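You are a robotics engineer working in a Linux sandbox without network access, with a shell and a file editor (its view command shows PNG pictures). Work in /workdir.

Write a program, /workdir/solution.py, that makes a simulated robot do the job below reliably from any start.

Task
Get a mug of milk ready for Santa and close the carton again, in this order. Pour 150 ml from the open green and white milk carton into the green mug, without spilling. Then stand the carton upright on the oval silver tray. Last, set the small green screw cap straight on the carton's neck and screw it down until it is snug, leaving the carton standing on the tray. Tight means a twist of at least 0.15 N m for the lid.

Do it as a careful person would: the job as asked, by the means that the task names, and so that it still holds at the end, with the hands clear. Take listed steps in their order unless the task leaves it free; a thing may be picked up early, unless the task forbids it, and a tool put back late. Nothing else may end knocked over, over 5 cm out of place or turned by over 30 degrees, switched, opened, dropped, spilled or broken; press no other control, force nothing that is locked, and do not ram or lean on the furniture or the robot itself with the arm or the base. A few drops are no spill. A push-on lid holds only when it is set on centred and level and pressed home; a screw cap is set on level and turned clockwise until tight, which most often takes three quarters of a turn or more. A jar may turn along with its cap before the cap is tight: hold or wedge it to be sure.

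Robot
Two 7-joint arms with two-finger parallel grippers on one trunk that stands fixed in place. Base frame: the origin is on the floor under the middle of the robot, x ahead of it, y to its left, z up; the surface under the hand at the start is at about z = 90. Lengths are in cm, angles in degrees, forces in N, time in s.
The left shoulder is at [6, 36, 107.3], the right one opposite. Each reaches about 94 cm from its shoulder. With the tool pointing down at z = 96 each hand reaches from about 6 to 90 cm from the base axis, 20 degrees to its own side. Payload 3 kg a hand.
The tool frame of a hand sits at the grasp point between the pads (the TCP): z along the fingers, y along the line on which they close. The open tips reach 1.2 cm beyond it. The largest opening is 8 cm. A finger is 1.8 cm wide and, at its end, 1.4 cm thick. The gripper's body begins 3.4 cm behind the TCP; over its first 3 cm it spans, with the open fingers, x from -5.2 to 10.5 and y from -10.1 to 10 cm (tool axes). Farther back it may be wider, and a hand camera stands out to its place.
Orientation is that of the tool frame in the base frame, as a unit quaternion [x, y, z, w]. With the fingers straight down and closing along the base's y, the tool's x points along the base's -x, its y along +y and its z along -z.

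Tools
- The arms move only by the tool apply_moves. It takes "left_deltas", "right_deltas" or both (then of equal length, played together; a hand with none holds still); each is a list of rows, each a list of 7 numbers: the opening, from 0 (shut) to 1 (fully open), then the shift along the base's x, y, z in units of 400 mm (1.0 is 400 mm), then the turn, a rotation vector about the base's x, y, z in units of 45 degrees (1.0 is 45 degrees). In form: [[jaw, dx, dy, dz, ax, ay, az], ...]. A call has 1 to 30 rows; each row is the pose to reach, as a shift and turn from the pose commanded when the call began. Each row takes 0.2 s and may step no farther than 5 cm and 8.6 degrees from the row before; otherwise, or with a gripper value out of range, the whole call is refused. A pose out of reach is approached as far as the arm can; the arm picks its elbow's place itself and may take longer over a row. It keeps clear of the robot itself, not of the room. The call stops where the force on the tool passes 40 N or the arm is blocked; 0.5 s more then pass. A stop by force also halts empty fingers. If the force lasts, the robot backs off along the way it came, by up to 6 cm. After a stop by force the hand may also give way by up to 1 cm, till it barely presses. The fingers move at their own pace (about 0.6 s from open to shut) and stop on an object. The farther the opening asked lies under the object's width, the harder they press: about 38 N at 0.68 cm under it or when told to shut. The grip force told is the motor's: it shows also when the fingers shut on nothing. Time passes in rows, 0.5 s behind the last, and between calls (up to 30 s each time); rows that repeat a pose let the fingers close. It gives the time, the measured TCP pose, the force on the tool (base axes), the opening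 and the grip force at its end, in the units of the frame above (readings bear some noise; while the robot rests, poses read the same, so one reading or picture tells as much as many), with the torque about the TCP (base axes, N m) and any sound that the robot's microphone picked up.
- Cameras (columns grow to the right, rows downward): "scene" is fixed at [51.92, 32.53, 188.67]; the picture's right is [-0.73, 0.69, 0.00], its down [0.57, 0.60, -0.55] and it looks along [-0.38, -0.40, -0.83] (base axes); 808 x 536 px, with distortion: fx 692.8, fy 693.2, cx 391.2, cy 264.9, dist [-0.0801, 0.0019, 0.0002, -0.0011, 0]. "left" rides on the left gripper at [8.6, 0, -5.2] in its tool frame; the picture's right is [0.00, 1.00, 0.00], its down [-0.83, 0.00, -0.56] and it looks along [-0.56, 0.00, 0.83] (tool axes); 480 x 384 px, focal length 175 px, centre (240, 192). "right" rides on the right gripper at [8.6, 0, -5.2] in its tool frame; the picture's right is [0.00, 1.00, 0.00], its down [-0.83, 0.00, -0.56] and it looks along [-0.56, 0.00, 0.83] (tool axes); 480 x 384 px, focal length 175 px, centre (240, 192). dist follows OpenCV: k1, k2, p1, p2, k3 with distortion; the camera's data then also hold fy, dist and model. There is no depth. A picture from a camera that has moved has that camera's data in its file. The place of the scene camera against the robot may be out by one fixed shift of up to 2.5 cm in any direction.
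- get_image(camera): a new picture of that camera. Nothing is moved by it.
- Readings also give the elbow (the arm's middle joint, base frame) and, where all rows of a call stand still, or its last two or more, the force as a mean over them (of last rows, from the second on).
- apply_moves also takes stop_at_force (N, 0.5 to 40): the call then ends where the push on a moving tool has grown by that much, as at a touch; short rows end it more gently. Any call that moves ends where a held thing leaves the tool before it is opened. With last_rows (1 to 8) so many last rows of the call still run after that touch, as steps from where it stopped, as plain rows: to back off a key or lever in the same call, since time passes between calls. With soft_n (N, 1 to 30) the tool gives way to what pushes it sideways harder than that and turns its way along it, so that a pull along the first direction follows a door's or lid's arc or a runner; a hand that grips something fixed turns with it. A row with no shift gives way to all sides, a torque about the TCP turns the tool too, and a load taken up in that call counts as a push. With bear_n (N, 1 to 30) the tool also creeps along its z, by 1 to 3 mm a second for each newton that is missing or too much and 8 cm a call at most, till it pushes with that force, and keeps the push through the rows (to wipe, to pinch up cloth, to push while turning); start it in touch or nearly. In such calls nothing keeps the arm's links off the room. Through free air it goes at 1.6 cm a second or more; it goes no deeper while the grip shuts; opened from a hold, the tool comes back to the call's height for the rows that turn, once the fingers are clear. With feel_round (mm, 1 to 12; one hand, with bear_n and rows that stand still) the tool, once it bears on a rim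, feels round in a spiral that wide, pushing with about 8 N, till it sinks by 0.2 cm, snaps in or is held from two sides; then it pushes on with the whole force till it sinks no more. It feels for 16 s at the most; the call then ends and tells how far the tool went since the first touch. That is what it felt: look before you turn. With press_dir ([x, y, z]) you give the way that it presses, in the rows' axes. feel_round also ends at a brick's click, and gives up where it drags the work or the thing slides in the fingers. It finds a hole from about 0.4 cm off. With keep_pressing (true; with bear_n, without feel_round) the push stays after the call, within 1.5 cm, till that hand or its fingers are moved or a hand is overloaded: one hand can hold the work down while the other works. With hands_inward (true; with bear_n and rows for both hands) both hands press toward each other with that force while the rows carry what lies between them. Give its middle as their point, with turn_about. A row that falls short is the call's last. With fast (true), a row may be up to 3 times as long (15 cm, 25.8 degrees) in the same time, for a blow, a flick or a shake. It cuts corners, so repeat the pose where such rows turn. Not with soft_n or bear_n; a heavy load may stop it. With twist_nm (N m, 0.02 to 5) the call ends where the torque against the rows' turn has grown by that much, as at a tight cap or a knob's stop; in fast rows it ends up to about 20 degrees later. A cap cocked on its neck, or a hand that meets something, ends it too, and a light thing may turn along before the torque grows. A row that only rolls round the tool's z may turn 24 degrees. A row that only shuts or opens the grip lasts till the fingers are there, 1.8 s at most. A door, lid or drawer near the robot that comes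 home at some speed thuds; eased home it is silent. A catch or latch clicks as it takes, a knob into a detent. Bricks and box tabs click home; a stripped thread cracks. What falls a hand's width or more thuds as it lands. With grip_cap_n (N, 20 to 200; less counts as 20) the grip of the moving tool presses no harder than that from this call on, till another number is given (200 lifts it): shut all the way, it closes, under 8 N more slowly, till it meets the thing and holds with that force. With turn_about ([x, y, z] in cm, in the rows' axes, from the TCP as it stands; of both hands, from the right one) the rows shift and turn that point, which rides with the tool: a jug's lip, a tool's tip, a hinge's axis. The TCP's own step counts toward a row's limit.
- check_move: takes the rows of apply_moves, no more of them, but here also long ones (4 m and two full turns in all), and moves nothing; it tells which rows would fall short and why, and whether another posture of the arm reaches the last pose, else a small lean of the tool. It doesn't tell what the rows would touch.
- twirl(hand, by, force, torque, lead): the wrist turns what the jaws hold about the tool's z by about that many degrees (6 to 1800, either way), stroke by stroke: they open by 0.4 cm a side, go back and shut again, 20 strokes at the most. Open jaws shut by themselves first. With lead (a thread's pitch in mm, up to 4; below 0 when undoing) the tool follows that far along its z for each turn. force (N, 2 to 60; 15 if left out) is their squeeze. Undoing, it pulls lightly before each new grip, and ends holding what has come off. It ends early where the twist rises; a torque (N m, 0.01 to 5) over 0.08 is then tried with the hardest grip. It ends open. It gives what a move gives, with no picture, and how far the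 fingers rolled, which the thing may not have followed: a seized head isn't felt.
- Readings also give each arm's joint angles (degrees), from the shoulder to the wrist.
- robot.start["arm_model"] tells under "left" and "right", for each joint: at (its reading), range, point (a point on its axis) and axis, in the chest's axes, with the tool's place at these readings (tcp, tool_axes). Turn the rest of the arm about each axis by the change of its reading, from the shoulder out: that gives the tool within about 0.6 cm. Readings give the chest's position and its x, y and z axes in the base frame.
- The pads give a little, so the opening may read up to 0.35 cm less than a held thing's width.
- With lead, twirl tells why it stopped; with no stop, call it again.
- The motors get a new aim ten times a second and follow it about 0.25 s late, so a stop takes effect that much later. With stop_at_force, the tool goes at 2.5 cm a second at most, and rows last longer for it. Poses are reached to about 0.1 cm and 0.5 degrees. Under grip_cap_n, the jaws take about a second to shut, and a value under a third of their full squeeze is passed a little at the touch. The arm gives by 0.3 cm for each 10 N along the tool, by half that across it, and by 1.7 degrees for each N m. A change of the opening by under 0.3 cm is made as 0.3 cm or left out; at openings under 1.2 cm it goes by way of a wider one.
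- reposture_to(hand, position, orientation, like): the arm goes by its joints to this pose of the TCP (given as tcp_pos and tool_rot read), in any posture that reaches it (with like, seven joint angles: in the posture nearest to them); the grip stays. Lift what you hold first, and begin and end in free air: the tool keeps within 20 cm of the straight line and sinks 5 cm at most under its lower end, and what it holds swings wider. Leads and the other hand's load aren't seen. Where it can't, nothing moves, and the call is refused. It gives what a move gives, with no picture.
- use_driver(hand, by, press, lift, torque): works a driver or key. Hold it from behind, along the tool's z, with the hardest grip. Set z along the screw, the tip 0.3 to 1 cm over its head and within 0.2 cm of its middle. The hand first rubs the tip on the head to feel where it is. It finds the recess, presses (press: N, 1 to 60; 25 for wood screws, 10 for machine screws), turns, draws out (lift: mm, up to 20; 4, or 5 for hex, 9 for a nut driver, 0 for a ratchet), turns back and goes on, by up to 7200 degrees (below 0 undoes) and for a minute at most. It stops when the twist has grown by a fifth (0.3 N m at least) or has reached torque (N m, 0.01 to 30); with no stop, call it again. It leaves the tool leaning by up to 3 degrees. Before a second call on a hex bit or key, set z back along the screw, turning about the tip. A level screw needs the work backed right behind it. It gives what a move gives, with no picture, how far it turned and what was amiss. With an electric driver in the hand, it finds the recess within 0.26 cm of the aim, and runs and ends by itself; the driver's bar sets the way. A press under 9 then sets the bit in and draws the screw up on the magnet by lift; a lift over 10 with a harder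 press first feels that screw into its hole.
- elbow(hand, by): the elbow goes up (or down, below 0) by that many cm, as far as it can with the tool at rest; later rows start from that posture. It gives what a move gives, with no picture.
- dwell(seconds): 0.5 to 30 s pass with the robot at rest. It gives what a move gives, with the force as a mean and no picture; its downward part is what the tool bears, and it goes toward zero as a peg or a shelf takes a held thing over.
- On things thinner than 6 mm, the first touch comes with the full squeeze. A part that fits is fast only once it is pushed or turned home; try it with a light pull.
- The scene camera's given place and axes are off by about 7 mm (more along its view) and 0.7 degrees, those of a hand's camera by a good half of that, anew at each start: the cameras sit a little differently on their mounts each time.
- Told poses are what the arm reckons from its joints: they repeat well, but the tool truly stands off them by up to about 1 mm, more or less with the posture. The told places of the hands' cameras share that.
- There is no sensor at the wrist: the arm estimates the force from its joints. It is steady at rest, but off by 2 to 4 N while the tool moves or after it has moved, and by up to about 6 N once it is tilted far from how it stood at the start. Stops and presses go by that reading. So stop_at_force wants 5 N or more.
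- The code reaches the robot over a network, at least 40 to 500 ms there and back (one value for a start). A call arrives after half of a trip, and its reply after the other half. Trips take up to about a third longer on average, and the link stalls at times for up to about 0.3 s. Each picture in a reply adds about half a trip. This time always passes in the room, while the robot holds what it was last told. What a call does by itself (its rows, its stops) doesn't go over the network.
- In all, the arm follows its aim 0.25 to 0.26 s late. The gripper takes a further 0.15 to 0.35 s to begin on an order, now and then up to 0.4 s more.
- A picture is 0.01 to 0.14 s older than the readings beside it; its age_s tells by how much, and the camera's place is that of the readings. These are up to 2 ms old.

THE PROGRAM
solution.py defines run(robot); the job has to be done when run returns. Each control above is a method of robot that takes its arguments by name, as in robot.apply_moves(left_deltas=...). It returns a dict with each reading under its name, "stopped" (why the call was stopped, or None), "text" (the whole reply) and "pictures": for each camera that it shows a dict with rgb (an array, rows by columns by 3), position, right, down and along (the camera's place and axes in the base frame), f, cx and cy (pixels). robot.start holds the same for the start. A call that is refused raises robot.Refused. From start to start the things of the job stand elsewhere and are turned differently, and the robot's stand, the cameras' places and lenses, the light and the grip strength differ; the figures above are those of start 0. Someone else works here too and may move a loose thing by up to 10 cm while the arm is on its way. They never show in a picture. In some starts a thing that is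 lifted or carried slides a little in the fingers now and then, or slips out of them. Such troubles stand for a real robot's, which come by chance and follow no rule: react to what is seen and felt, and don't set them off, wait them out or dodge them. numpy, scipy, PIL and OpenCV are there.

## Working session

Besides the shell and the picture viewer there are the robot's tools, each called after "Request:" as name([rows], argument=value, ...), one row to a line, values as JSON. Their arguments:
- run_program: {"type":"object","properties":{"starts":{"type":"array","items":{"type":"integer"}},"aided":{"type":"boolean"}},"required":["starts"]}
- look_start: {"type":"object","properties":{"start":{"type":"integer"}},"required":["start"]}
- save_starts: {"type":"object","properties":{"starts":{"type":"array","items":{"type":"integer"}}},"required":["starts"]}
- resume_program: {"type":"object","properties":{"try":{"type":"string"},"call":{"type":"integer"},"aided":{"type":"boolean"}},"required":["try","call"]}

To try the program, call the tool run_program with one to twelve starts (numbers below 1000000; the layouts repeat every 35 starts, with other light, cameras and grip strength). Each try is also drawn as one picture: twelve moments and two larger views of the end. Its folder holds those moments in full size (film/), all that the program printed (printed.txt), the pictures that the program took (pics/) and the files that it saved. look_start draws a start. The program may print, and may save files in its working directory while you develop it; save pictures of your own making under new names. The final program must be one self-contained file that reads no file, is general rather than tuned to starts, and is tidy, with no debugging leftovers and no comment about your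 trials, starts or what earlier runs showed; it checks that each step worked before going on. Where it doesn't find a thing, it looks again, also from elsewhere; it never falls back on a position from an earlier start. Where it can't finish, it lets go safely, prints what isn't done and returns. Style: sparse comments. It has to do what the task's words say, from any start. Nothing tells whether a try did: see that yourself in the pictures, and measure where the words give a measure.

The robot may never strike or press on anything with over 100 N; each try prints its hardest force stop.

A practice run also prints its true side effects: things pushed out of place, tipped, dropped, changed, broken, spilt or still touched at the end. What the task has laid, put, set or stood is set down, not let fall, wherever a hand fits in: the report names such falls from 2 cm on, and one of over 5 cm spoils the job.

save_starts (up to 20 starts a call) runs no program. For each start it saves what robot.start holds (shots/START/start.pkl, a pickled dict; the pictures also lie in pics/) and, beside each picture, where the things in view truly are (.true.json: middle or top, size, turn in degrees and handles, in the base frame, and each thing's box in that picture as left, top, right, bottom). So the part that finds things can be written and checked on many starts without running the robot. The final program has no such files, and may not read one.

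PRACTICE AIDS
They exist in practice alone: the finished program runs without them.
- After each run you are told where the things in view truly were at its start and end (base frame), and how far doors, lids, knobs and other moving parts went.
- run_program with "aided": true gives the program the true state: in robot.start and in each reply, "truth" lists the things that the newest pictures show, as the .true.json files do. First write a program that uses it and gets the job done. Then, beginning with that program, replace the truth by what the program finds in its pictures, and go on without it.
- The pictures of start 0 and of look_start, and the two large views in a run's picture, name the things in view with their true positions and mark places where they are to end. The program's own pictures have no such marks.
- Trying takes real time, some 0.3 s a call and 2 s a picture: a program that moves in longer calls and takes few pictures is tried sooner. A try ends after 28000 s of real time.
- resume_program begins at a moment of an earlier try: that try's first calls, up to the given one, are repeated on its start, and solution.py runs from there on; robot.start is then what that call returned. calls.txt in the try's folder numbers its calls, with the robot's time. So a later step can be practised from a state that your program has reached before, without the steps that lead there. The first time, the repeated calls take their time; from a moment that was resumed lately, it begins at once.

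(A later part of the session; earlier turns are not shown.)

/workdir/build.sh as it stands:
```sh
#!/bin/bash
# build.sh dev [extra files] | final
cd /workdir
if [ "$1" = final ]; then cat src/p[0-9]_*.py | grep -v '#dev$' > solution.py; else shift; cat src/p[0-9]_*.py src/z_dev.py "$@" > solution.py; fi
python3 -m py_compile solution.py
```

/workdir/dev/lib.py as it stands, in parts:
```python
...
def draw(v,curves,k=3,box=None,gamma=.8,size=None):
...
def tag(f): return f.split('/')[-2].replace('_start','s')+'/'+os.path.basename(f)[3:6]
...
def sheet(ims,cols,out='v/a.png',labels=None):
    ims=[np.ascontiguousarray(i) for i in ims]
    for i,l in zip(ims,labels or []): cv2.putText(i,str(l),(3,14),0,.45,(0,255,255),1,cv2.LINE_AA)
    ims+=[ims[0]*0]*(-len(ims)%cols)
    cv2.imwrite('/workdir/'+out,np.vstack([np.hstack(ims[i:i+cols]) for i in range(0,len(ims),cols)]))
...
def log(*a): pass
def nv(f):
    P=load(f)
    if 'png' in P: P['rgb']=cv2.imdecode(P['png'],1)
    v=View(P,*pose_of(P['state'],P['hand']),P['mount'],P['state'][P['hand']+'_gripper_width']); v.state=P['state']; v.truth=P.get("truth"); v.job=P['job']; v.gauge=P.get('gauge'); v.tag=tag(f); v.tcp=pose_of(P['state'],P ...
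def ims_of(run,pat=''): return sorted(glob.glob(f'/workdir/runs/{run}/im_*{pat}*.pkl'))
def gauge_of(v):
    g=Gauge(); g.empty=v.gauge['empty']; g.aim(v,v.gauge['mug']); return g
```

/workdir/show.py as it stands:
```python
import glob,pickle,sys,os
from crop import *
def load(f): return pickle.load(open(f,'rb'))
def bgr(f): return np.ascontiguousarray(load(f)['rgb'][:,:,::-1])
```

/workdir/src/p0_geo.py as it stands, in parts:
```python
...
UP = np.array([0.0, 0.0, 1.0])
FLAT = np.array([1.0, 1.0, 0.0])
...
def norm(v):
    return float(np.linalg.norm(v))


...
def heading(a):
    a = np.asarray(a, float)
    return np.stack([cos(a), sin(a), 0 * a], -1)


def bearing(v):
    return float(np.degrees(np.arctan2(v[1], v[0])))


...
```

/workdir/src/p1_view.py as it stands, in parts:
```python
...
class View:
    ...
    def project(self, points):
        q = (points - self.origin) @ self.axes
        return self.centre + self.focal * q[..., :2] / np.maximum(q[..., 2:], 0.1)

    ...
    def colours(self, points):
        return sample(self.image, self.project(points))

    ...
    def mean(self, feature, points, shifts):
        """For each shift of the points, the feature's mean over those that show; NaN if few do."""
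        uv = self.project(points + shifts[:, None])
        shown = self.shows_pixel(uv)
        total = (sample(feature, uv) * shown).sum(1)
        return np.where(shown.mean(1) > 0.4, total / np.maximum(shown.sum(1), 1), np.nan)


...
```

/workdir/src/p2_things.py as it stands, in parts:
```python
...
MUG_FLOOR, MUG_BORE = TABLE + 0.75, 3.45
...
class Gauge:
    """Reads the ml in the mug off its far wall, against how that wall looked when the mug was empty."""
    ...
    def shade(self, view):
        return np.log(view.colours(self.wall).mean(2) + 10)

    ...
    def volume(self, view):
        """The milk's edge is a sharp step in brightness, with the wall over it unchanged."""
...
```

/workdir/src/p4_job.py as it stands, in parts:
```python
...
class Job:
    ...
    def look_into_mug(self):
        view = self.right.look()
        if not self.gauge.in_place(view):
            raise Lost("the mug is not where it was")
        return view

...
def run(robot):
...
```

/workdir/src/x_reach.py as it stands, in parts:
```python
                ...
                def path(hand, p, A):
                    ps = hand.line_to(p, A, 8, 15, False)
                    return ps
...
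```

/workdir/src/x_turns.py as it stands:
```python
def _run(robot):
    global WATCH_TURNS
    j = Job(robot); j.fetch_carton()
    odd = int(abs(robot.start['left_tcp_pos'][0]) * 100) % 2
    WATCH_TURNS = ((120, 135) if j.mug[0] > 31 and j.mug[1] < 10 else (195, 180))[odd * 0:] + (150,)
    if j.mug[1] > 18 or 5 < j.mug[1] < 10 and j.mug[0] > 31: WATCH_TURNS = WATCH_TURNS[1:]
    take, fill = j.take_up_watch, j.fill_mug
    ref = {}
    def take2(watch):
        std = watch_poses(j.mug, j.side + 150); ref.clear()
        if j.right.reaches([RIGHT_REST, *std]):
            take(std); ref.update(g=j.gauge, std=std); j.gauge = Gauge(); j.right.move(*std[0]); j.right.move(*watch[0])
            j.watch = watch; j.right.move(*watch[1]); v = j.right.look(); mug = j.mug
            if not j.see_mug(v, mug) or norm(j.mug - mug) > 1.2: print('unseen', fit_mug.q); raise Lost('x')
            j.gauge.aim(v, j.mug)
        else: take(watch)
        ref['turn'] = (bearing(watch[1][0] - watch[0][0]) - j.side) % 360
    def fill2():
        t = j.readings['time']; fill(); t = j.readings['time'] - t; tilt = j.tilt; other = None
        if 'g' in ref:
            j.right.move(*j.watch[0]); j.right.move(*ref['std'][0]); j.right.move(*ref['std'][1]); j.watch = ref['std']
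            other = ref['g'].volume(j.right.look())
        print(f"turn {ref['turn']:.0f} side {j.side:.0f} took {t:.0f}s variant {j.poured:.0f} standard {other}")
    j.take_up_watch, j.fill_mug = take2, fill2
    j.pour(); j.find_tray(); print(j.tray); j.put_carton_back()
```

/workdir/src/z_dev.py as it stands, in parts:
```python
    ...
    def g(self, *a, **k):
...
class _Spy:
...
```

Request:
run_program(starts=[1044,1045,1057,1065,1047,1053,1059,1060], aided=true)

```text
start 1044: the program crashed; ended at 40 s after 25 calls; force stops 0; side effects: milk is still touched; picture: runs/076_start1044/film.png
truly, at the start (base frame, cm): milk carton middle [33.4, -7.9, 101.6], turned -23.0 degrees; mug middle [35.8, 5.1, 94.7], turned 178.0 degrees; silver tray middle [32.4, -43.8, 91.7], turned -80.0 degrees; berry sprig middle [45.9, -18.5, 92.7], turned -80.0 degrees; table lamp middle [34.9, -64.8, 107.5], turned -90.0 degrees
truly, at the end (base frame, cm): milk carton middle [49.1, 4.6, 114.2], turned -5.0 degrees; mug middle [35.8, 5.1, 94.7], turned 178.0 degrees; silver tray middle [32.4, -43.8, 91.7], turned -80.0 degrees; berry sprig middle [45.9, -18.5, 92.7], turned -80.0 degrees; lid middle [31.0, -23.0, 90.5], turned -90.0 degrees; table lamp middle [34.9, -64.8, 107.5], turned -90.0 degrees
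Traceback (most recent call last):
  File "solution.py", line 1547, in run
    def run(robot): _run(_Spy(robot))
                    ~~~~^^^^^^^^^^^^^
  File "solution.py", line 1585, in _run
    j.pour(); j.find_tray(); print(j.tray); j.put_carton_back()
    ~~~~~~^^
  File "solution.py", line 1521, in g
    r = f(self, *a, **k)
  File "solution.py", line 1127, in pour
    watch = self.bring_to_mug()
  File "solution.py", line 1521, in g
    r = f(self, *a, **k)
  File "solution.py", line 1008, in bring_to_mug
    self.see_held_carton()
    ~~~~~~~~~~~~~~~~~~~~^^
  File "solution.py", line 1521, in g
    r = f(self, *a, **k)
  File "solution.py", line 854, in see_held_carton
    fit = held_carton(self.left.look(), place + axes @ mouth, axes @ attitude, axes)
                      ~~~~~~~~~~~~~~^^
  File "solution.py", line 1514, in _look2
    pickle.dump(P, open(f'im_{_n[0]:03d}_{tag}.pkl', 'wb'))
    ~~~~~~~~~~~^^^^^^^^^^^^^^^^^^^^^^^^^^^^^^^^^^^^^^^^^^^^
AttributeError: Can't get local object '_run.<locals>.take2'

start 1045: the program crashed; ended at 31 s after 25 calls; force stops 0; side effects: milk is still touched; picture: runs/076_start1045/film.png
truly, at the start (base frame, cm): milk carton middle [31.6, -14.9, 101.6], turned -47.0 degrees; mug middle [33.2, 3.2, 94.7], turned -7.0 degrees; silver tray middle [32.4, -43.8, 91.7], turned -80.0 degrees; table lamp middle [34.9, -64.8, 107.5], turned -90.0 degrees; berry sprig middle [45.9, -18.5, 92.7], turned -80.0 degrees; fir garland middle [63.2, -50.2, 103.3], turned -90.0 degrees
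truly, at the end (base frame, cm): milk carton middle [42.9, 3.4, 114.7], turned -4.0 degrees; mug middle [33.2, 3.2, 94.7], turned -7.0 degrees; silver tray middle [32.4, -43.8, 91.7], turned -80.0 degrees; berry sprig middle [45.9, -18.5, 92.7], turned -80.0 degrees; lid middle [31.0, -23.0, 90.5], turned -90.0 degrees; left sideboard drawer middle [47.2, -3.6, 76.1], slid to 0.0 (shut 0.0, open 34.0); table lamp middle [34.9, -64.8, 107.5], turned -90.0 degrees
truly, parts that move: left sideboard drawer slides from 0 (shut) to 340 (open) mm: 0 at the start, 0 to 0 on the way, 0 at the end
Traceback (most recent call last):
  File "solution.py", line 1547, in run
    def run(robot): _run(_Spy(robot))
                    ~~~~^^^^^^^^^^^^^
  File "solution.py", line 1585, in _run
    j.pour(); j.find_tray(); print(j.tray); j.put_carton_back()
    ~~~~~~^^
  File "solution.py", line 1521, in g
    r = f(self, *a, **k)
  File "solution.py", line 1127, in pour
    watch = self.bring_to_mug()
  File "solution.py", line 1521, in g
    r = f(self, *a, **k)
  File "solution.py", line 1008, in bring_to_mug
    self.see_held_carton()
    ~~~~~~~~~~~~~~~~~~~~^^
  File "solution.py", line 1521, in g
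    r = f(self, *a, **k)
  File "solution.py", line 854, in see_held_carton
    fit = held_carton(self.left.look(), place + axes @ mouth, axes @ attitude, axes)
                      ~~~~~~~~~~~~~~^^
  File "solution.py", line 1514, in _look2
    pickle.dump(P, open(f'im_{_n[0]:03d}_{tag}.pkl', 'wb'))
    ~~~~~~~~~~~^^^^^^^^^^^^^^^^^^^^^^^^^^^^^^^^^^^^^^^^^^^^
AttributeError: Can't get local object '_run.<locals>.take2'

start 1057: the program crashed; ended at 37 s after 25 calls; force stops 0; side effects: milk is still touched; picture: runs/076_start1057/film.png
truly, at the start (base frame, cm): milk carton middle [34.8, -9.2, 101.6], turned -175.0 degrees; mug middle [36.9, 1.8, 94.7], turned 178.0 degrees; silver tray middle [32.4, -43.8, 91.7], turned -80.0 degrees; table lamp middle [34.9, -64.8, 107.5], turned -90.0 degrees; fir garland middle [63.2, -50.2, 103.3], turned -90.0 degrees; berry sprig middle [45.9, -18.5, 92.7], turned -80.0 degrees; lid middle [31.0, -23.0, 90.5], turned -90.0 degrees
truly, at the end (base frame, cm): milk carton middle [50.2, 2.8, 114.1], turned 178.0 degrees; mug middle [36.9, 1.8, 94.7], turned 178.0 degrees; silver tray middle [32.4, -43.8, 91.7], turned -80.0 degrees; berry sprig middle [45.9, -18.5, 92.7], turned -80.0 degrees; lid middle [31.0, -23.0, 90.5], turned -90.0 degrees; table lamp middle [34.9, -64.8, 107.5], turned -90.0 degrees
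Traceback (most recent call last):
  File "solution.py", line 1547, in run
    def run(robot): _run(_Spy(robot))
                    ~~~~^^^^^^^^^^^^^
  File "solution.py", line 1585, in _run
    j.pour(); j.find_tray(); print(j.tray); j.put_carton_back()
    ~~~~~~^^
  File "solution.py", line 1521, in g
    r = f(self, *a, **k)
  File "solution.py", line 1127, in pour
    watch = self.bring_to_mug()
  File "solution.py", line 1521, in g
    r = f(self, *a, **k)
  File "solution.py", line 1008, in bring_to_mug
    self.see_held_carton()
    ~~~~~~~~~~~~~~~~~~~~^^
  File "solution.py", line 1521, in g
    r = f(self, *a, **k)
  File "solution.py", line 854, in see_held_carton
    fit = held_carton(self.left.look(), place + axes @ mouth, axes @ attitude, axes)
                      ~~~~~~~~~~~~~~^^
  File "solution.py", line 1514, in _look2
    pickle.dump(P, open(f'im_{_n[0]:03d}_{tag}.pkl', 'wb'))
    ~~~~~~~~~~~^^^^^^^^^^^^^^^^^^^^^^^^^^^^^^^^^^^^^^^^^^^^
AttributeError: Can't get local object '_run.<locals>.take2'

start 1065: the program crashed; ended at 40 s after 25 calls; force stops 0; side effects: milk is still touched; picture: runs/076_start1065/film.png
truly, at the start (base frame, cm): milk carton middle [28.2, -8.2, 101.6], turned -121.0 degrees; mug middle [33.0, 5.0, 94.7], turned -135.0 degrees; silver tray middle [27.4, -38.8, 91.7], turned -80.0 degrees; berry sprig middle [40.9, -13.5, 92.7], turned -80.0 degrees; table lamp middle [29.9, -59.8, 107.5], turned -90.0 degrees; fir garland middle [58.2, -45.2, 103.3], turned -90.0 degrees
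truly, at the end (base frame, cm): milk carton middle [45.7, 5.8, 114.7], turned -96.0 degrees; mug middle [33.0, 5.0, 94.7], turned -135.0 degrees; silver tray middle [27.4, -38.8, 91.7], turned -80.0 degrees; berry sprig middle [40.9, -13.5, 92.7], turned -80.0 degrees; lid middle [26.0, -18.0, 90.5], turned -90.0 degrees; table lamp middle [29.9, -59.8, 107.5], turned -90.0 degrees; left sideboard drawer middle [42.2, 1.4, 76.1], slid to 0.0 (shut 0.0, open 34.0)
truly, parts that move: left sideboard drawer slides from 0 (shut) to 340 (open) mm: 0 at the start, 0 to 0 on the way, 0 at the end
Traceback (most recent call last):
  File "solution.py", line 1547, in run
    def run(robot): _run(_Spy(robot))
                    ~~~~^^^^^^^^^^^^^
  File "solution.py", line 1585, in _run
    j.pour(); j.find_tray(); print(j.tray); j.put_carton_back()
    ~~~~~~^^
  File "solution.py", line 1521, in g
    r = f(self, *a, **k)
  File "solution.py", line 1127, in pour
    watch = self.bring_to_mug()
  File "solution.py", line 1521, in g
    r = f(self, *a, **k)
  File "solution.py", line 1008, in bring_to_mug
    self.see_held_carton()
    ~~~~~~~~~~~~~~~~~~~~^^
  File "solution.py", line 1521, in g
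    r = f(self, *a, **k)
  File "solution.py", line 854, in see_held_carton
    fit = held_carton(self.left.look(), place + axes @ mouth, axes @ attitude, axes)
                      ~~~~~~~~~~~~~~^^
  File "solution.py", line 1514, in _look2
    pickle.dump(P, open(f'im_{_n[0]:03d}_{tag}.pkl', 'wb'))
    ~~~~~~~~~~~^^^^^^^^^^^^^^^^^^^^^^^^^^^^^^^^^^^^^^^^^^^^
AttributeError: Can't get local object '_run.<locals>.take2'

start 1047: the program crashed; ended at 58 s after 36 calls; force stops 0; side effects: milk is still touched; picture: runs/076_start1047/film.png
truly, at the start (base frame, cm): milk carton middle [26.8, -5.6, 101.6], turned 106.0 degrees; mug middle [26.8, 10.3, 94.7], turned 76.0 degrees; silver tray middle [27.4, -43.8, 91.7], turned -80.0 degrees; table lamp middle [29.9, -64.8, 107.5], turned -90.0 degrees; fir garland middle [58.2, -50.2, 103.3], turned -90.0 degrees; berry sprig middle [40.9, -18.5, 92.7], turned -80.0 degrees
truly, at the end (base frame, cm): milk carton middle [38.0, 7.7, 114.5], turned 81.0 degrees; mug middle [26.8, 10.3, 94.7], turned 76.0 degrees; silver tray middle [27.4, -43.8, 91.7], turned -80.0 degrees; berry sprig middle [40.9, -18.5, 92.7], turned -80.0 degrees; lid middle [26.0, -23.0, 90.5], turned -90.0 degrees; left sideboard drawer middle [42.2, -3.6, 76.1], slid to 0.0 (shut 0.0, open 34.0); table lamp middle [29.9, -64.8, 107.5], turned -90.0 degrees
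truly, parts that move: left sideboard drawer slides from 0 (shut) to 340 (open) mm: 0 at the start, 0 to 0 on the way, 0 at the end
Traceback (most recent call last):
  File "solution.py", line 1547, in run
    def run(robot): _run(_Spy(robot))
                    ~~~~^^^^^^^^^^^^^
  File "solution.py", line 1585, in _run
    j.pour(); j.find_tray(); print(j.tray); j.put_carton_back()
    ~~~~~~^^
  File "solution.py", line 1521, in g
    r = f(self, *a, **k)
  File "solution.py", line 1127, in pour
    watch = self.bring_to_mug()
  File "solution.py", line 1521, in g
    r = f(self, *a, **k)
  File "solution.py", line 1008, in bring_to_mug
    self.see_held_carton()
    ~~~~~~~~~~~~~~~~~~~~^^
  File "solution.py", line 1521, in g
    r = f(self, *a, **k)
  File "solution.py", line 854, in see_held_carton
    fit = held_carton(self.left.look(), place + axes @ mouth, axes @ attitude, axes)
                      ~~~~~~~~~~~~~~^^
  File "solution.py", line 1514, in _look2
    pickle.dump(P, open(f'im_{_n[0]:03d}_{tag}.pkl', 'wb'))
    ~~~~~~~~~~~^^^^^^^^^^^^^^^^^^^^^^^^^^^^^^^^^^^^^^^^^^^^
AttributeError: Can't get local object '_run.<locals>.take2'

start 1053: the program crashed; ended at 48 s after 35 calls; force stops 0; side effects: milk is still touched; picture: runs/076_start1053/film.png
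truly, at the start (base frame, cm): milk carton middle [27.2, -7.6, 101.6], turned 101.0 degrees; mug middle [27.2, 13.1, 94.7], turned 39.0 degrees; silver tray middle [27.4, -38.8, 91.7], turned -80.0 degrees; table lamp middle [29.9, -59.8, 107.5], turned -90.0 degrees; fir garland middle [58.2, -45.2, 103.3], turned -90.0 degrees
truly, at the end (base frame, cm): milk carton middle [35.9, 6.3, 114.7], turned 57.0 degrees; mug middle [27.2, 13.1, 94.7], turned 39.0 degrees; silver tray middle [27.4, -38.8, 91.7], turned -80.0 degrees; berry sprig middle [40.9, -13.5, 92.7], turned -80.0 degrees; lid middle [26.0, -18.0, 90.5], turned -90.0 degrees; table lamp middle [29.9, -59.8, 107.5], turned -90.0 degrees; left sideboard drawer middle [42.2, 1.4, 76.1], slid to 0.0 (shut 0.0, open 34.0)
truly, parts that move: left sideboard drawer slides from 0 (shut) to 340 (open) mm: 0 at the start, 0 to 0 on the way, 0 at the end
Traceback (most recent call last):
  File "solution.py", line 1547, in run
    def run(robot): _run(_Spy(robot))
                    ~~~~^^^^^^^^^^^^^
  File "solution.py", line 1585, in _run
    j.pour(); j.find_tray(); print(j.tray); j.put_carton_back()
    ~~~~~~^^
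  File "solution.py", line 1521, in g
    r = f(self, *a, **k)
  File "solution.py", line 1127, in pour
    watch = self.bring_to_mug()
  File "solution.py", line 1521, in g
    r = f(self, *a, **k)
  File "solution.py", line 1008, in bring_to_mug
    self.see_held_carton()
    ~~~~~~~~~~~~~~~~~~~~^^
  File "solution.py", line 1521, in g
    r = f(self, *a, **k)
  File "solution.py", line 854, in see_held_carton
    fit = held_carton(self.left.look(), place + axes @ mouth, axes @ attitude, axes)
                      ~~~~~~~~~~~~~~^^
  File "solution.py", line 1514, in _look2
    pickle.dump(P, open(f'im_{_n[0]:03d}_{tag}.pkl', 'wb'))
    ~~~~~~~~~~~^^^^^^^^^^^^^^^^^^^^^^^^^^^^^^^^^^^^^^^^^^^^
AttributeError: Can't get local object '_run.<locals>.take2'

start 1059: the program crashed; ended at 61 s after 37 calls; force stops 0; side effects: milk is still touched; picture: runs/076_start1059/film.png
truly, at the start (base frame, cm): milk carton middle [26.9, -4.1, 101.6], turned 5.0 degrees; mug middle [27.2, 11.0, 94.7], turned 121.0 degrees; silver tray middle [27.4, -33.8, 91.7], turned -80.0 degrees; table lamp middle [29.9, -54.8, 107.5], turned -90.0 degrees; berry sprig middle [40.9, -8.5, 92.7], turned -80.0 degrees
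truly, at the end (base frame, cm): milk carton middle [39.5, 8.2, 114.6], turned -9.0 degrees; mug middle [27.2, 11.0, 94.7], turned 121.0 degrees; silver tray middle [27.4, -33.8, 91.7], turned -80.0 degrees; berry sprig middle [40.9, -8.5, 92.7], turned -80.0 degrees; lid middle [26.0, -13.0, 90.5], turned -90.0 degrees; table lamp middle [29.9, -54.8, 107.5], turned -90.0 degrees; left sideboard drawer middle [42.2, 6.4, 76.1], slid to 0.0 (shut 0.0, open 34.0)
truly, parts that move: left sideboard drawer slides from 0 (shut) to 340 (open) mm: 0 at the start, 0 to 0 on the way, 0 at the end
Traceback (most recent call last):
  File "solution.py", line 1547, in run
    def run(robot): _run(_Spy(robot))
                    ~~~~^^^^^^^^^^^^^
  File "solution.py", line 1585, in _run
    j.pour(); j.find_tray(); print(j.tray); j.put_carton_back()
    ~~~~~~^^
  File "solution.py", line 1521, in g
    r = f(self, *a, **k)
  File "solution.py", line 1127, in pour
    watch = self.bring_to_mug()
  File "solution.py", line 1521, in g
    r = f(self, *a, **k)
  File "solution.py", line 1008, in bring_to_mug
    self.see_held_carton()
    ~~~~~~~~~~~~~~~~~~~~^^
  File "solution.py", line 1521, in g
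    r = f(self, *a, **k)
  File "solution.py", line 854, in see_held_carton
    fit = held_carton(self.left.look(), place + axes @ mouth, axes @ attitude, axes)
                      ~~~~~~~~~~~~~~^^
  File "solution.py", line 1514, in _look2
    pickle.dump(P, open(f'im_{_n[0]:03d}_{tag}.pkl', 'wb'))
    ~~~~~~~~~~~^^^^^^^^^^^^^^^^^^^^^^^^^^^^^^^^^^^^^^^^^^^^
AttributeError: Can't get local object '_run.<locals>.take2'

start 1060: the program crashed; ended at 44 s after 31 calls; force stops 0; side effects: milk is still touched; picture: runs/076_start1060/film.png
truly, at the start (base frame, cm): milk carton middle [25.3, -4.9, 101.6], turned -133.0 degrees; mug middle [31.2, 24.0, 94.7], turned 46.0 degrees; silver tray middle [27.4, -33.8, 91.7], turned -80.0 degrees; fir garland middle [58.2, -40.2, 103.3], turned -90.0 degrees; table lamp middle [29.9, -54.8, 107.5], turned -90.0 degrees; berry sprig middle [40.9, -8.5, 92.7], turned -80.0 degrees
truly, at the end (base frame, cm): milk carton middle [40.9, 18.8, 114.7], turned -112.0 degrees; mug middle [31.2, 24.0, 94.7], turned 46.0 degrees; silver tray middle [27.4, -33.8, 91.7], turned -80.0 degrees; berry sprig middle [40.9, -8.5, 92.7], turned -80.0 degrees; table lamp middle [29.9, -54.8, 107.5], turned -90.0 degrees
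Traceback (most recent call last):
  File "solution.py", line 1547, in run
    def run(robot): _run(_Spy(robot))
                    ~~~~^^^^^^^^^^^^^
  File "solution.py", line 1585, in _run
    j.pour(); j.find_tray(); print(j.tray); j.put_carton_back()
    ~~~~~~^^
  File "solution.py", line 1521, in g
    r = f(self, *a, **k)
  File "solution.py", line 1127, in pour
    watch = self.bring_to_mug()
  File "solution.py", line 1521, in g
    r = f(self, *a, **k)
  File "solution.py", line 1008, in bring_to_mug
    self.see_held_carton()
    ~~~~~~~~~~~~~~~~~~~~^^
  File "solution.py", line 1521, in g
    r = f(self, *a, **k)
  File "solution.py", line 854, in see_held_carton
    fit = held_carton(self.left.look(), place + axes @ mouth, axes @ attitude, axes)
                      ~~~~~~~~~~~~~~^^
  File "solution.py", line 1514, in _look2
    pickle.dump(P, open(f'im_{_n[0]:03d}_{tag}.pkl', 'wb'))
    ~~~~~~~~~~~^^^^^^^^^^^^^^^^^^^^^^^^^^^^^^^^^^^^^^^^^^^^
AttributeError: Can't get local object '_run.<locals>.take2'
```

```bash
cd /workdir && rm -rf runs/076_* && python3 - <<'E'
s=open('src/x_turns.py').read()
s=s.replace("j.take_up_watch, j.fill_mug = take2, fill2","Job.take_up_watch, Job.fill_mug = (lambda s, w: take2(w)), (lambda s: fill2())")
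s+='''def run(robot):
    try: _run(_Spy(robot))
    except Exception as e: print(repr(e), [x.lineno for x in traceback.extract_tb(e.__traceback__) if x.name != 'g'])
'''
open('src/x_turns.py','w').write(s)
E
./build.sh dev src/x_turns.py
```

```text
(no output)
```

Request:
run_program(starts=[1045,1059], aided=true)

```text
start 1045: the program ran to its end; ended at 154 s after 160 calls; force stops 0; side effects: none; picture: runs/077_start1045/film.png
truly, at the start (base frame, cm): milk carton middle [31.6, -14.9, 101.6], turned -47.0 degrees; mug middle [33.2, 3.2, 94.7], turned -7.0 degrees; silver tray middle [32.4, -43.8, 91.7], turned -80.0 degrees; table lamp middle [34.9, -64.8, 107.5], turned -90.0 degrees; berry sprig middle [45.9, -18.5, 92.7], turned -80.0 degrees; fir garland middle [63.2, -50.2, 103.3], turned -90.0 degrees
truly, at the end (base frame, cm): milk carton middle [31.4, -14.2, 101.6], turned -10.0 degrees; mug middle [33.2, 3.2, 94.7], turned -7.0 degrees; silver tray middle [32.4, -43.8, 91.7], turned -80.0 degrees; berry sprig middle [45.9, -18.5, 92.7], turned -80.0 degrees; lid middle [31.0, -23.0, 90.5], turned -90.0 degrees; table lamp middle [34.9, -64.8, 107.5], turned -90.0 degrees; left sideboard drawer middle [47.2, -3.6, 76.1], slid to 0.0 (shut 0.0, open 34.0)
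truly, parts that move: left sideboard drawer slides from 0 (shut) to 340 (open) mm: 0 at the start, 0 to 0 on the way, 0 at the end
turn 120 side -93 took 58s variant 150 standard 155.180147221302
The mug holds about 150 ml.
(array([ 32.29, -43.54,  93.2 ]), np.float64(100.6808788988801))

start 1059: the program ran to its end; ended at 188 s after 141 calls; force stops 0; side effects: none; picture: runs/077_start1059/film.png
truly, at the start (base frame, cm): milk carton middle [26.9, -4.1, 101.6], turned 5.0 degrees; mug middle [27.2, 11.0, 94.7], turned 121.0 degrees; silver tray middle [27.4, -33.8, 91.7], turned -80.0 degrees; table lamp middle [29.9, -54.8, 107.5], turned -90.0 degrees; berry sprig middle [40.9, -8.5, 92.7], turned -80.0 degrees
truly, at the end (base frame, cm): milk carton middle [27.0, -3.6, 101.6], turned -9.0 degrees; mug middle [27.2, 11.0, 94.7], turned 121.0 degrees; silver tray middle [27.4, -33.8, 91.7], turned -80.0 degrees; berry sprig middle [40.9, -8.5, 92.7], turned -80.0 degrees; lid middle [26.0, -13.0, 90.5], turned -90.0 degrees; table lamp middle [29.9, -54.8, 107.5], turned -90.0 degrees; left sideboard drawer middle [42.2, 6.4, 76.1], slid to 0.0 (shut 0.0, open 34.0)
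truly, parts that move: left sideboard drawer slides from 0 (shut) to 340 (open) mm: 0 at the start, 0 to 0 on the way, 0 at the end
turn 180 side -99 took 75s variant 148 standard 147.7015859094319
The mug holds about 148 ml.
(array([ 27.2 , -33.57,  93.2 ]), np.float64(100.10303496862115))
```

Request:
run_program(starts=[1044,1057,1065,1046,1053,1060,1062,1063], aided=true)

```text
start 1044: the program ran to its end; ended at 193 s after 141 calls; force stops 0; side effects: none; picture: runs/078_start1044/film.png
truly, at the start (base frame, cm): milk carton middle [33.4, -7.9, 101.6], turned -23.0 degrees; mug middle [35.8, 5.1, 94.7], turned 178.0 degrees; silver tray middle [32.4, -43.8, 91.7], turned -80.0 degrees; berry sprig middle [45.9, -18.5, 92.7], turned -80.0 degrees; table lamp middle [34.9, -64.8, 107.5], turned -90.0 degrees
truly, at the end (base frame, cm): milk carton middle [33.2, -7.4, 101.6], turned -11.0 degrees; mug middle [35.8, 5.1, 94.7], turned 178.0 degrees; silver tray middle [32.4, -43.8, 91.7], turned -80.0 degrees; berry sprig middle [45.9, -18.5, 92.7], turned -80.0 degrees; lid middle [31.0, -23.0, 90.5], turned -90.0 degrees; table lamp middle [34.9, -64.8, 107.5], turned -90.0 degrees
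truly, parts that move: left sideboard drawer slides from 0 (shut) to 340 (open) mm: 0 at the start, 0 to 0 on the way, 0 at the end
turn 120 side -95 took 78s variant 150 standard 151.44086656536697
The mug holds about 150 ml.
(array([ 32.14, -43.37,  93.2 ]), np.float64(100.83420762099155))

start 1057: the program ran to its end; ended at 191 s after 156 calls; force stops 0; side effects: none; picture: runs/078_start1057/film.png
truly, at the start (base frame, cm): milk carton middle [34.8, -9.2, 101.6], turned -175.0 degrees; mug middle [36.9, 1.8, 94.7], turned 178.0 degrees; silver tray middle [32.4, -43.8, 91.7], turned -80.0 degrees; table lamp middle [34.9, -64.8, 107.5], turned -90.0 degrees; fir garland middle [63.2, -50.2, 103.3], turned -90.0 degrees; berry sprig middle [45.9, -18.5, 92.7], turned -80.0 degrees; lid middle [31.0, -23.0, 90.5], turned -90.0 degrees
truly, at the end (base frame, cm): milk carton middle [49.7, 8.6, 101.6], turned 178.0 degrees; mug middle [36.9, 1.8, 94.7], turned 178.0 degrees; silver tray middle [32.4, -43.8, 91.7], turned -80.0 degrees; berry sprig middle [45.9, -18.5, 92.7], turned -80.0 degrees; lid middle [31.0, -23.0, 90.5], turned -90.0 degrees; table lamp middle [34.9, -64.8, 107.5], turned -90.0 degrees
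turn 120 side -92 took 66s variant 148 standard 142.09266492552936
The mug holds about 148 ml.
(array([ 32.18, -43.55,  93.2 ]), np.float64(100.4069300506607))

start 1065: the program ran to its end; ended at 194 s after 142 calls; force stops 0; side effects: none; picture: runs/078_start1065/film.png
truly, at the start (base frame, cm): milk carton middle [28.2, -8.2, 101.6], turned -121.0 degrees; mug middle [33.0, 5.0, 94.7], turned -135.0 degrees; silver tray middle [27.4, -38.8, 91.7], turned -80.0 degrees; berry sprig middle [40.9, -13.5, 92.7], turned -80.0 degrees; table lamp middle [29.9, -59.8, 107.5], turned -90.0 degrees; fir garland middle [58.2, -45.2, 103.3], turned -90.0 degrees
truly, at the end (base frame, cm): milk carton middle [28.0, -8.2, 101.6], turned -100.0 degrees; mug middle [33.0, 5.0, 94.7], turned -135.0 degrees; silver tray middle [27.4, -38.8, 91.7], turned -80.0 degrees; berry sprig middle [40.9, -13.5, 92.7], turned -80.0 degrees; lid middle [26.0, -18.0, 90.5], turned -90.0 degrees; table lamp middle [29.9, -59.8, 107.5], turned -90.0 degrees; left sideboard drawer middle [42.2, 1.4, 76.1], slid to 0.0 (shut 0.0, open 34.0)
truly, parts that move: left sideboard drawer slides from 0 (shut) to 340 (open) mm: 0 at the start, 0 to 0 on the way, 0 at the end
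turn 135 side -96 took 80s variant 151 standard 151.44086656536697
The mug holds about 151 ml.
(array([ 27.24, -38.25,  93.2 ]), np.float64(100.77881718443763))

start 1046: the program ran to its end; ended at 177 s after 140 calls; force stops 0; side effects: none; picture: runs/078_start1046/film.png
truly, at the start (base frame, cm): milk carton middle [30.2, -6.4, 101.6], turned 0.0 degrees; mug middle [33.7, 8.7, 94.7], turned -74.0 degrees; silver tray middle [27.4, -38.8, 91.7], turned -80.0 degrees; table lamp middle [29.9, -59.8, 107.5], turned -90.0 degrees; fir garland middle [58.2, -45.2, 103.3], turned -90.0 degrees
truly, at the end (base frame, cm): milk carton middle [30.2, -6.4, 101.6], turned -10.0 degrees; mug middle [33.7, 8.7, 94.7], turned -74.0 degrees; silver tray middle [27.4, -38.8, 91.7], turned -80.0 degrees; berry sprig middle [40.9, -13.5, 92.7], turned -80.0 degrees; lid middle [26.0, -18.0, 90.5], turned -90.0 degrees; table lamp middle [29.9, -59.8, 107.5], turned -90.0 degrees; left sideboard drawer middle [42.2, 1.4, 76.1], slid to 0.0 (shut 0.0, open 34.0)
truly, parts that move: left sideboard drawer slides from 0 (shut) to 340 (open) mm: 0 at the start, 0 to 0 on the way, 0 at the end
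turn 180 side -100 took 69s variant 150 standard 147.7015859094319
The mug holds about 150 ml.
(array([ 27.09, -38.46,  93.2 ]), np.float64(100.42781393211965))

start 1053: the program ran to its end; ended at 191 s after 218 calls; force stops 0; side effects: none; picture: runs/078_start1053/film.png
truly, at the start (base frame, cm): milk carton middle [27.2, -7.6, 101.6], turned 101.0 degrees; mug middle [27.2, 13.1, 94.7], turned 39.0 degrees; silver tray middle [27.4, -38.8, 91.7], turned -80.0 degrees; table lamp middle [29.9, -59.8, 107.5], turned -90.0 degrees; fir garland middle [58.2, -45.2, 103.3], turned -90.0 degrees
truly, at the end (base frame, cm): milk carton middle [27.1, -7.6, 101.6], turned 80.0 degrees; mug middle [27.2, 13.1, 94.7], turned 39.0 degrees; silver tray middle [27.4, -38.8, 91.7], turned -80.0 degrees; berry sprig middle [40.9, -13.5, 92.7], turned -80.0 degrees; lid middle [26.0, -18.0, 90.5], turned -90.0 degrees; table lamp middle [29.9, -59.8, 107.5], turned -90.0 degrees; left sideboard drawer middle [42.2, 1.4, 76.1], slid to 0.0 (shut 0.0, open 34.0)
truly, parts that move: left sideboard drawer slides from 0 (shut) to 340 (open) mm: 0 at the start, 0 to 0 on the way, 0 at the end
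turn 195 side -120 took 79s variant 153 standard 147.7015859094319
The mug holds about 153 ml.
(array([ 27.31, -38.36,  93.2 ]), np.float64(100.66730955743729))

start 1060: the program ran to its end; ended at 170 s after 156 calls; force stops 0; side effects: none; picture: runs/078_start1060/film.png
truly, at the start (base frame, cm): milk carton middle [25.3, -4.9, 101.6], turned -133.0 degrees; mug middle [31.2, 24.0, 94.7], turned 46.0 degrees; silver tray middle [27.4, -33.8, 91.7], turned -80.0 degrees; fir garland middle [58.2, -40.2, 103.3], turned -90.0 degrees; table lamp middle [29.9, -54.8, 107.5], turned -90.0 degrees; berry sprig middle [40.9, -8.5, 92.7], turned -80.0 degrees
truly, at the end (base frame, cm): milk carton middle [25.1, -5.0, 101.6], turned -100.0 degrees; mug middle [31.2, 24.0, 94.7], turned 46.0 degrees; silver tray middle [27.4, -33.8, 91.7], turned -80.0 degrees; berry sprig middle [40.9, -8.5, 92.7], turned -80.0 degrees; lid middle [26.0, -13.0, 90.5], turned -90.0 degrees; table lamp middle [29.9, -54.8, 107.5], turned -90.0 degrees
truly, parts that move: left sideboard drawer slides from 0 (shut) to 340 (open) mm: 0 at the start, 0 to 0 on the way, 0 at the end
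turn 180 side -113 took 59s variant 148 standard 145.8319455814644
The mug holds about 148 ml.
(array([ 27.32, -33.49,  93.2 ]), np.float64(100.60682150330025))

start 1062: the program ran to its end; ended at 174 s after 184 calls; force stops 0; side effects: none; picture: runs/078_start1062/film.png
truly, at the start (base frame, cm): milk carton middle [32.7, -10.0, 101.6], turned 8.0 degrees; mug middle [37.3, 14.5, 94.7], turned -33.0 degrees; silver tray middle [32.4, -43.8, 91.7], turned -80.0 degrees; table lamp middle [34.9, -64.8, 107.5], turned -90.0 degrees; fir garland middle [63.2, -50.2, 103.3], turned -90.0 degrees
truly, at the end (base frame, cm): milk carton middle [32.5, -9.7, 101.6], turned -10.0 degrees; mug middle [37.3, 14.5, 94.7], turned -33.0 degrees; silver tray middle [32.4, -43.8, 91.7], turned -80.0 degrees; berry sprig middle [45.9, -18.5, 92.7], turned -80.0 degrees; lid middle [31.0, -23.0, 90.5], turned -90.0 degrees; table lamp middle [34.9, -64.8, 107.5], turned -90.0 degrees; left sideboard drawer middle [47.2, -3.6, 76.1], slid to 0.0 (shut 0.0, open 34.0)
truly, parts that move: left sideboard drawer slides from 0 (shut) to 340 (open) mm: 0 at the start, 0 to 0 on the way, 0 at the end
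turn 180 side -105 took 55s variant 150 standard 149.57122623739943
The mug holds about 150 ml.
(array([ 32.29, -43.29,  93.2 ]), np.float64(101.17120746342934))

start 1063: the program ran to its end; ended at 190 s after 219 calls; force stops 0; side effects: none; picture: runs/078_start1063/film.png
truly, at the start (base frame, cm): milk carton middle [28.0, -7.3, 101.6], turned -128.0 degrees; mug middle [32.5, 11.2, 94.7], turned 136.0 degrees; silver tray middle [27.4, -38.8, 91.7], turned -80.0 degrees; table lamp middle [29.9, -59.8, 107.5], turned -90.0 degrees; fir garland middle [58.2, -45.2, 103.3], turned -90.0 degrees; berry sprig middle [40.9, -13.5, 92.7], turned -80.0 degrees
truly, at the end (base frame, cm): milk carton middle [28.1, -7.4, 101.6], turned -100.0 degrees; mug middle [32.5, 11.2, 94.7], turned 136.0 degrees; silver tray middle [27.4, -38.8, 91.7], turned -80.0 degrees; berry sprig middle [40.9, -13.5, 92.7], turned -80.0 degrees; lid middle [26.0, -18.0, 90.5], turned -90.0 degrees; table lamp middle [29.9, -59.8, 107.5], turned -90.0 degrees
truly, parts that move: left sideboard drawer slides from 0 (shut) to 340 (open) mm: 0 at the start, 0 to 0 on the way, 0 at the end
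turn 180 side -100 took 95s variant 146 standard 160.78906820520456
The mug holds about 146 ml.
(array([ 27.28, -38.43,  93.2 ]), np.float64(100.84294654148212))
```

```bash
cd /workdir && grep -v "^.* wait" runs/078_start1063/log.txt | awk '$2=="flow"{n++; if(n%3)next} {print}' | cut -c1-110 | tail -32; grep wait runs/078_start1063/log.txt | tail -3; grep -h "find tray" runs/07[78]_start*/log.txt | grep -v None | awk '{print $(NF-2),$(NF-1),$NF}' | tr '\n' ' '; ls runs/078_start1063/im_* | tail -7
```

```text
28.0 done take_carton 8 0.00
35.5 side -100.03 180.00 [33.92 10.03 99.5 ] 138.00 34.27
80.7 done await_milk 39 92.10
82.8 flow 92.74 0.00 0.00 0.00 0.40 0.83
85.8 flow 93.78 18.70 18.23 5.14 0.35 0.82
88.8 flow 94.39 31.78 31.78 4.67 0.23 0.82
91.7 flow 94.99 57.96 56.67 7.77 0.16 0.86
94.8 flow 95.45 74.79 74.79 6.69 0.18 0.83
97.8 flow 96.08 84.13 83.51 3.43 0.16 0.83
100.8 flow 97.33 97.22 85.38 2.18 0.14 0.83
103.8 flow 98.05 115.92 115.92 19.63 0.18 0.85
106.8 flow 97.24 143.96 143.96 6.54 0.13 0.86
113.4 rest 93.52 100.96 0.14
116.6 done await_milk 73 95.42
116.6 flow 95.42 149.57 149.57 2.00 0.13 0.84
121.3 rest 91.94 100.96 0.10
130.7 done await_milk 86 98.21
132.8 flow 99.00 145.83 145.83 3.56 0.16 0.84
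138.6 rest 94.59 117.79 0.10
141.0 done await_milk 95 95.85
142.1 flow 95.95 147.70 147.70 2.00 0.09 0.85
146.7 rest 92.47 145.83 0.11
170.1 find tray None None
172.1 find tray ([ 27.28 -38.43  93.2 ] 100.84) (0.55 0.70 1.00)
180.9 STOP stopped in row 13 (left hand): the force on the tool changed by as much as was asked; the commanded
139.8 wait 95.22 0 0.00 0.07 0.86
141.0 wait 95.85 0 143.96 0.11 0.85
141.0 done await_milk 95 95.85
(0.72 0.69 1.00) (0.55 0.67 1.00) (0.71 0.72 1.00) (0.57 0.68 1.00) (0.58 0.68 1.00) (0.67 0.67 1.00) (0.57 0.69 1.00) (0.70 0.68 0.97) (0.55 0.70 1.00) (0.58 0.67 1.00) runs/078_start1063/im_096_run_milk.look_into_mug.pkl
runs/078_start1063/im_097_run_milk.look_into_mug.pkl
runs/078_start1063/im_098_fill_mug.look_into_mug.pkl
runs/078_start1063/im_099_<lambda>.fill2.pkl
runs/078_start1063/im_100__run.find_tray.pkl
runs/078_start1063/im_101__run.find_tray.pkl
runs/078_start1063/im_102_carry_carton.see_held_carton.pkl
```

```bash
cd /workdir && cat > dev/w6.py <<'E'
from lib import *
fs=ims_of('078_start1063','fill_mug.look')+ims_of('078_start1063','fill2')
fs=[ims_of('078_start1063','await_milk.look')[5]]+fs[:1]+fs[2:4]
top=[];bot=[];lab=[]
for f in fs:
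    v=nv(f); g=gauge_of(v)
    top.append(draw(v,[g.wall[k] for k in (20,74,100)],box=(*v.project(g.mug-2*UP),70),size=320,gamma=.7))
    gain=g.shade(v)-g.empty
    im=cv2.resize(np.clip(128+gain[::-1]*250,0,255).astype(np.uint8),(200,320),interpolation=cv2.INTER_NEAREST); im=cv2.cvtColor(im,cv2.COLOR_GRAY2BGR)
    pl=np.zeros((320,120,3),np.uint8); q=np.quantile(gain,.3,axis=1)[::-1]
    cv2.polylines(pl,[np.c_[30+q*110,np.linspace(0,319,len(q))].astype(np.int32)],False,(0,255,255))
    bot.append(np.hstack([im,pl])); lab.append(f'{v.tag[-3:]} {g.volume(v):.0f}')
sheet(top+bot,4,labels=lab)
E
cd dev && python3 w6.py
```

```text
(no output)
```

View /workdir/v/a.png

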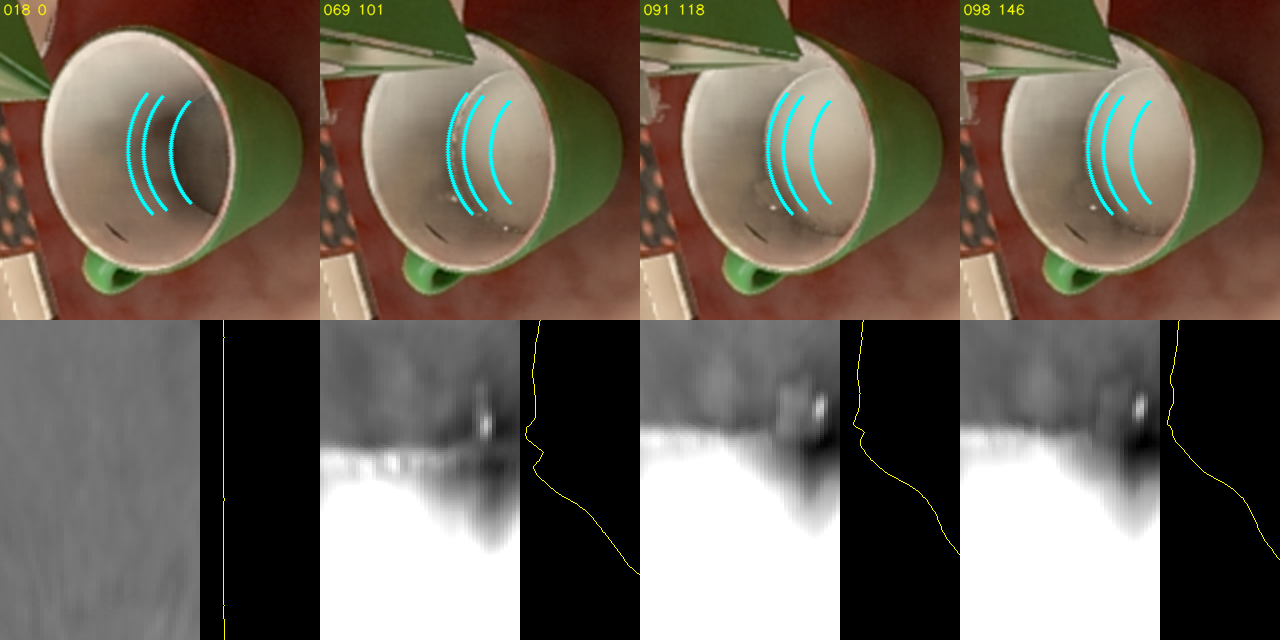

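```bash
cd /workdir && cat > dev/w7.py <<'E'
from lib import *
import re
from multiprocessing import Pool
def work(d):
    cv2.setNumThreads(1)
    fs=sorted(glob.glob(d+'/im_*look_into_mug.pkl'))
    if not any('run_milk' in f for f in fs): return None
    try: vs=[nv(f) for f in fs]
    except Exception as e: return None
    if not vs[-1].gauge or 'empty' not in vs[-1].gauge: return None
    first=[k for k,f in enumerate(fs) if 'run_milk' in f][0]
    mug=vs[-1].gauge['mug']
    if mug is None or any(norm(v.origin-vs[-1].origin)>.5 for v in vs[max(first-4,0):]): return None
    ang=np.arange(-80,71,2); H=Gauge.HEIGHTS
    ring=mug*FLAT+MUG_BORE*heading(bearing(mug-vs[-1].origin)+ang); wall=ring+H[:,None,None]*UP
    sh=lambda v: np.log(v.colours(wall).mean(2)+10).astype(np.float16)
    e=sh(vs[first-2])
    side=vs[-1].job['side']
    return dict(d=d.split('/')[-1],turn=round((bearing(mug-vs[-1].origin)-side)%360),ang=ang,gain=np.array([sh(v)-e for v in vs[first:]]),t=np.array([v.state['time'] for v in vs[first:]]),kind=[os.path.basename(f)[7:11] for f in fs[first:]],dry=np.array([sh(b)-sh(a) for a,b in zip(vs[max(first-9,0):first-2],vs[max(first-8,1):first-1])]))
if __name__=='__main__':
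    ds=sorted(glob.glob('/workdir/runs/0[3-7]*_start*'))
    with Pool(2) as p: R=[r for r in p.map(work,ds) if r]
    print(len(R),len({r['d'].split('start')[1] for r in R}),sorted(r['turn'] for r in R)); pickle.dump(R,open('pours.pkl','wb'))
E
cd dev && time python3 w7.py
```

```text
34 30 [118, 119, 122, 133, 148, 148, 148, 148, 148, 149, 149, 149, 149, 149, 150, 150, 150, 151, 151, 152, 152, 152, 153, 153, 153, 154, 154, 155, 178, 179, 179, 180, 185, 195]
real	0m9.676s
user	0m11.824s
sys	0m0.863s
```

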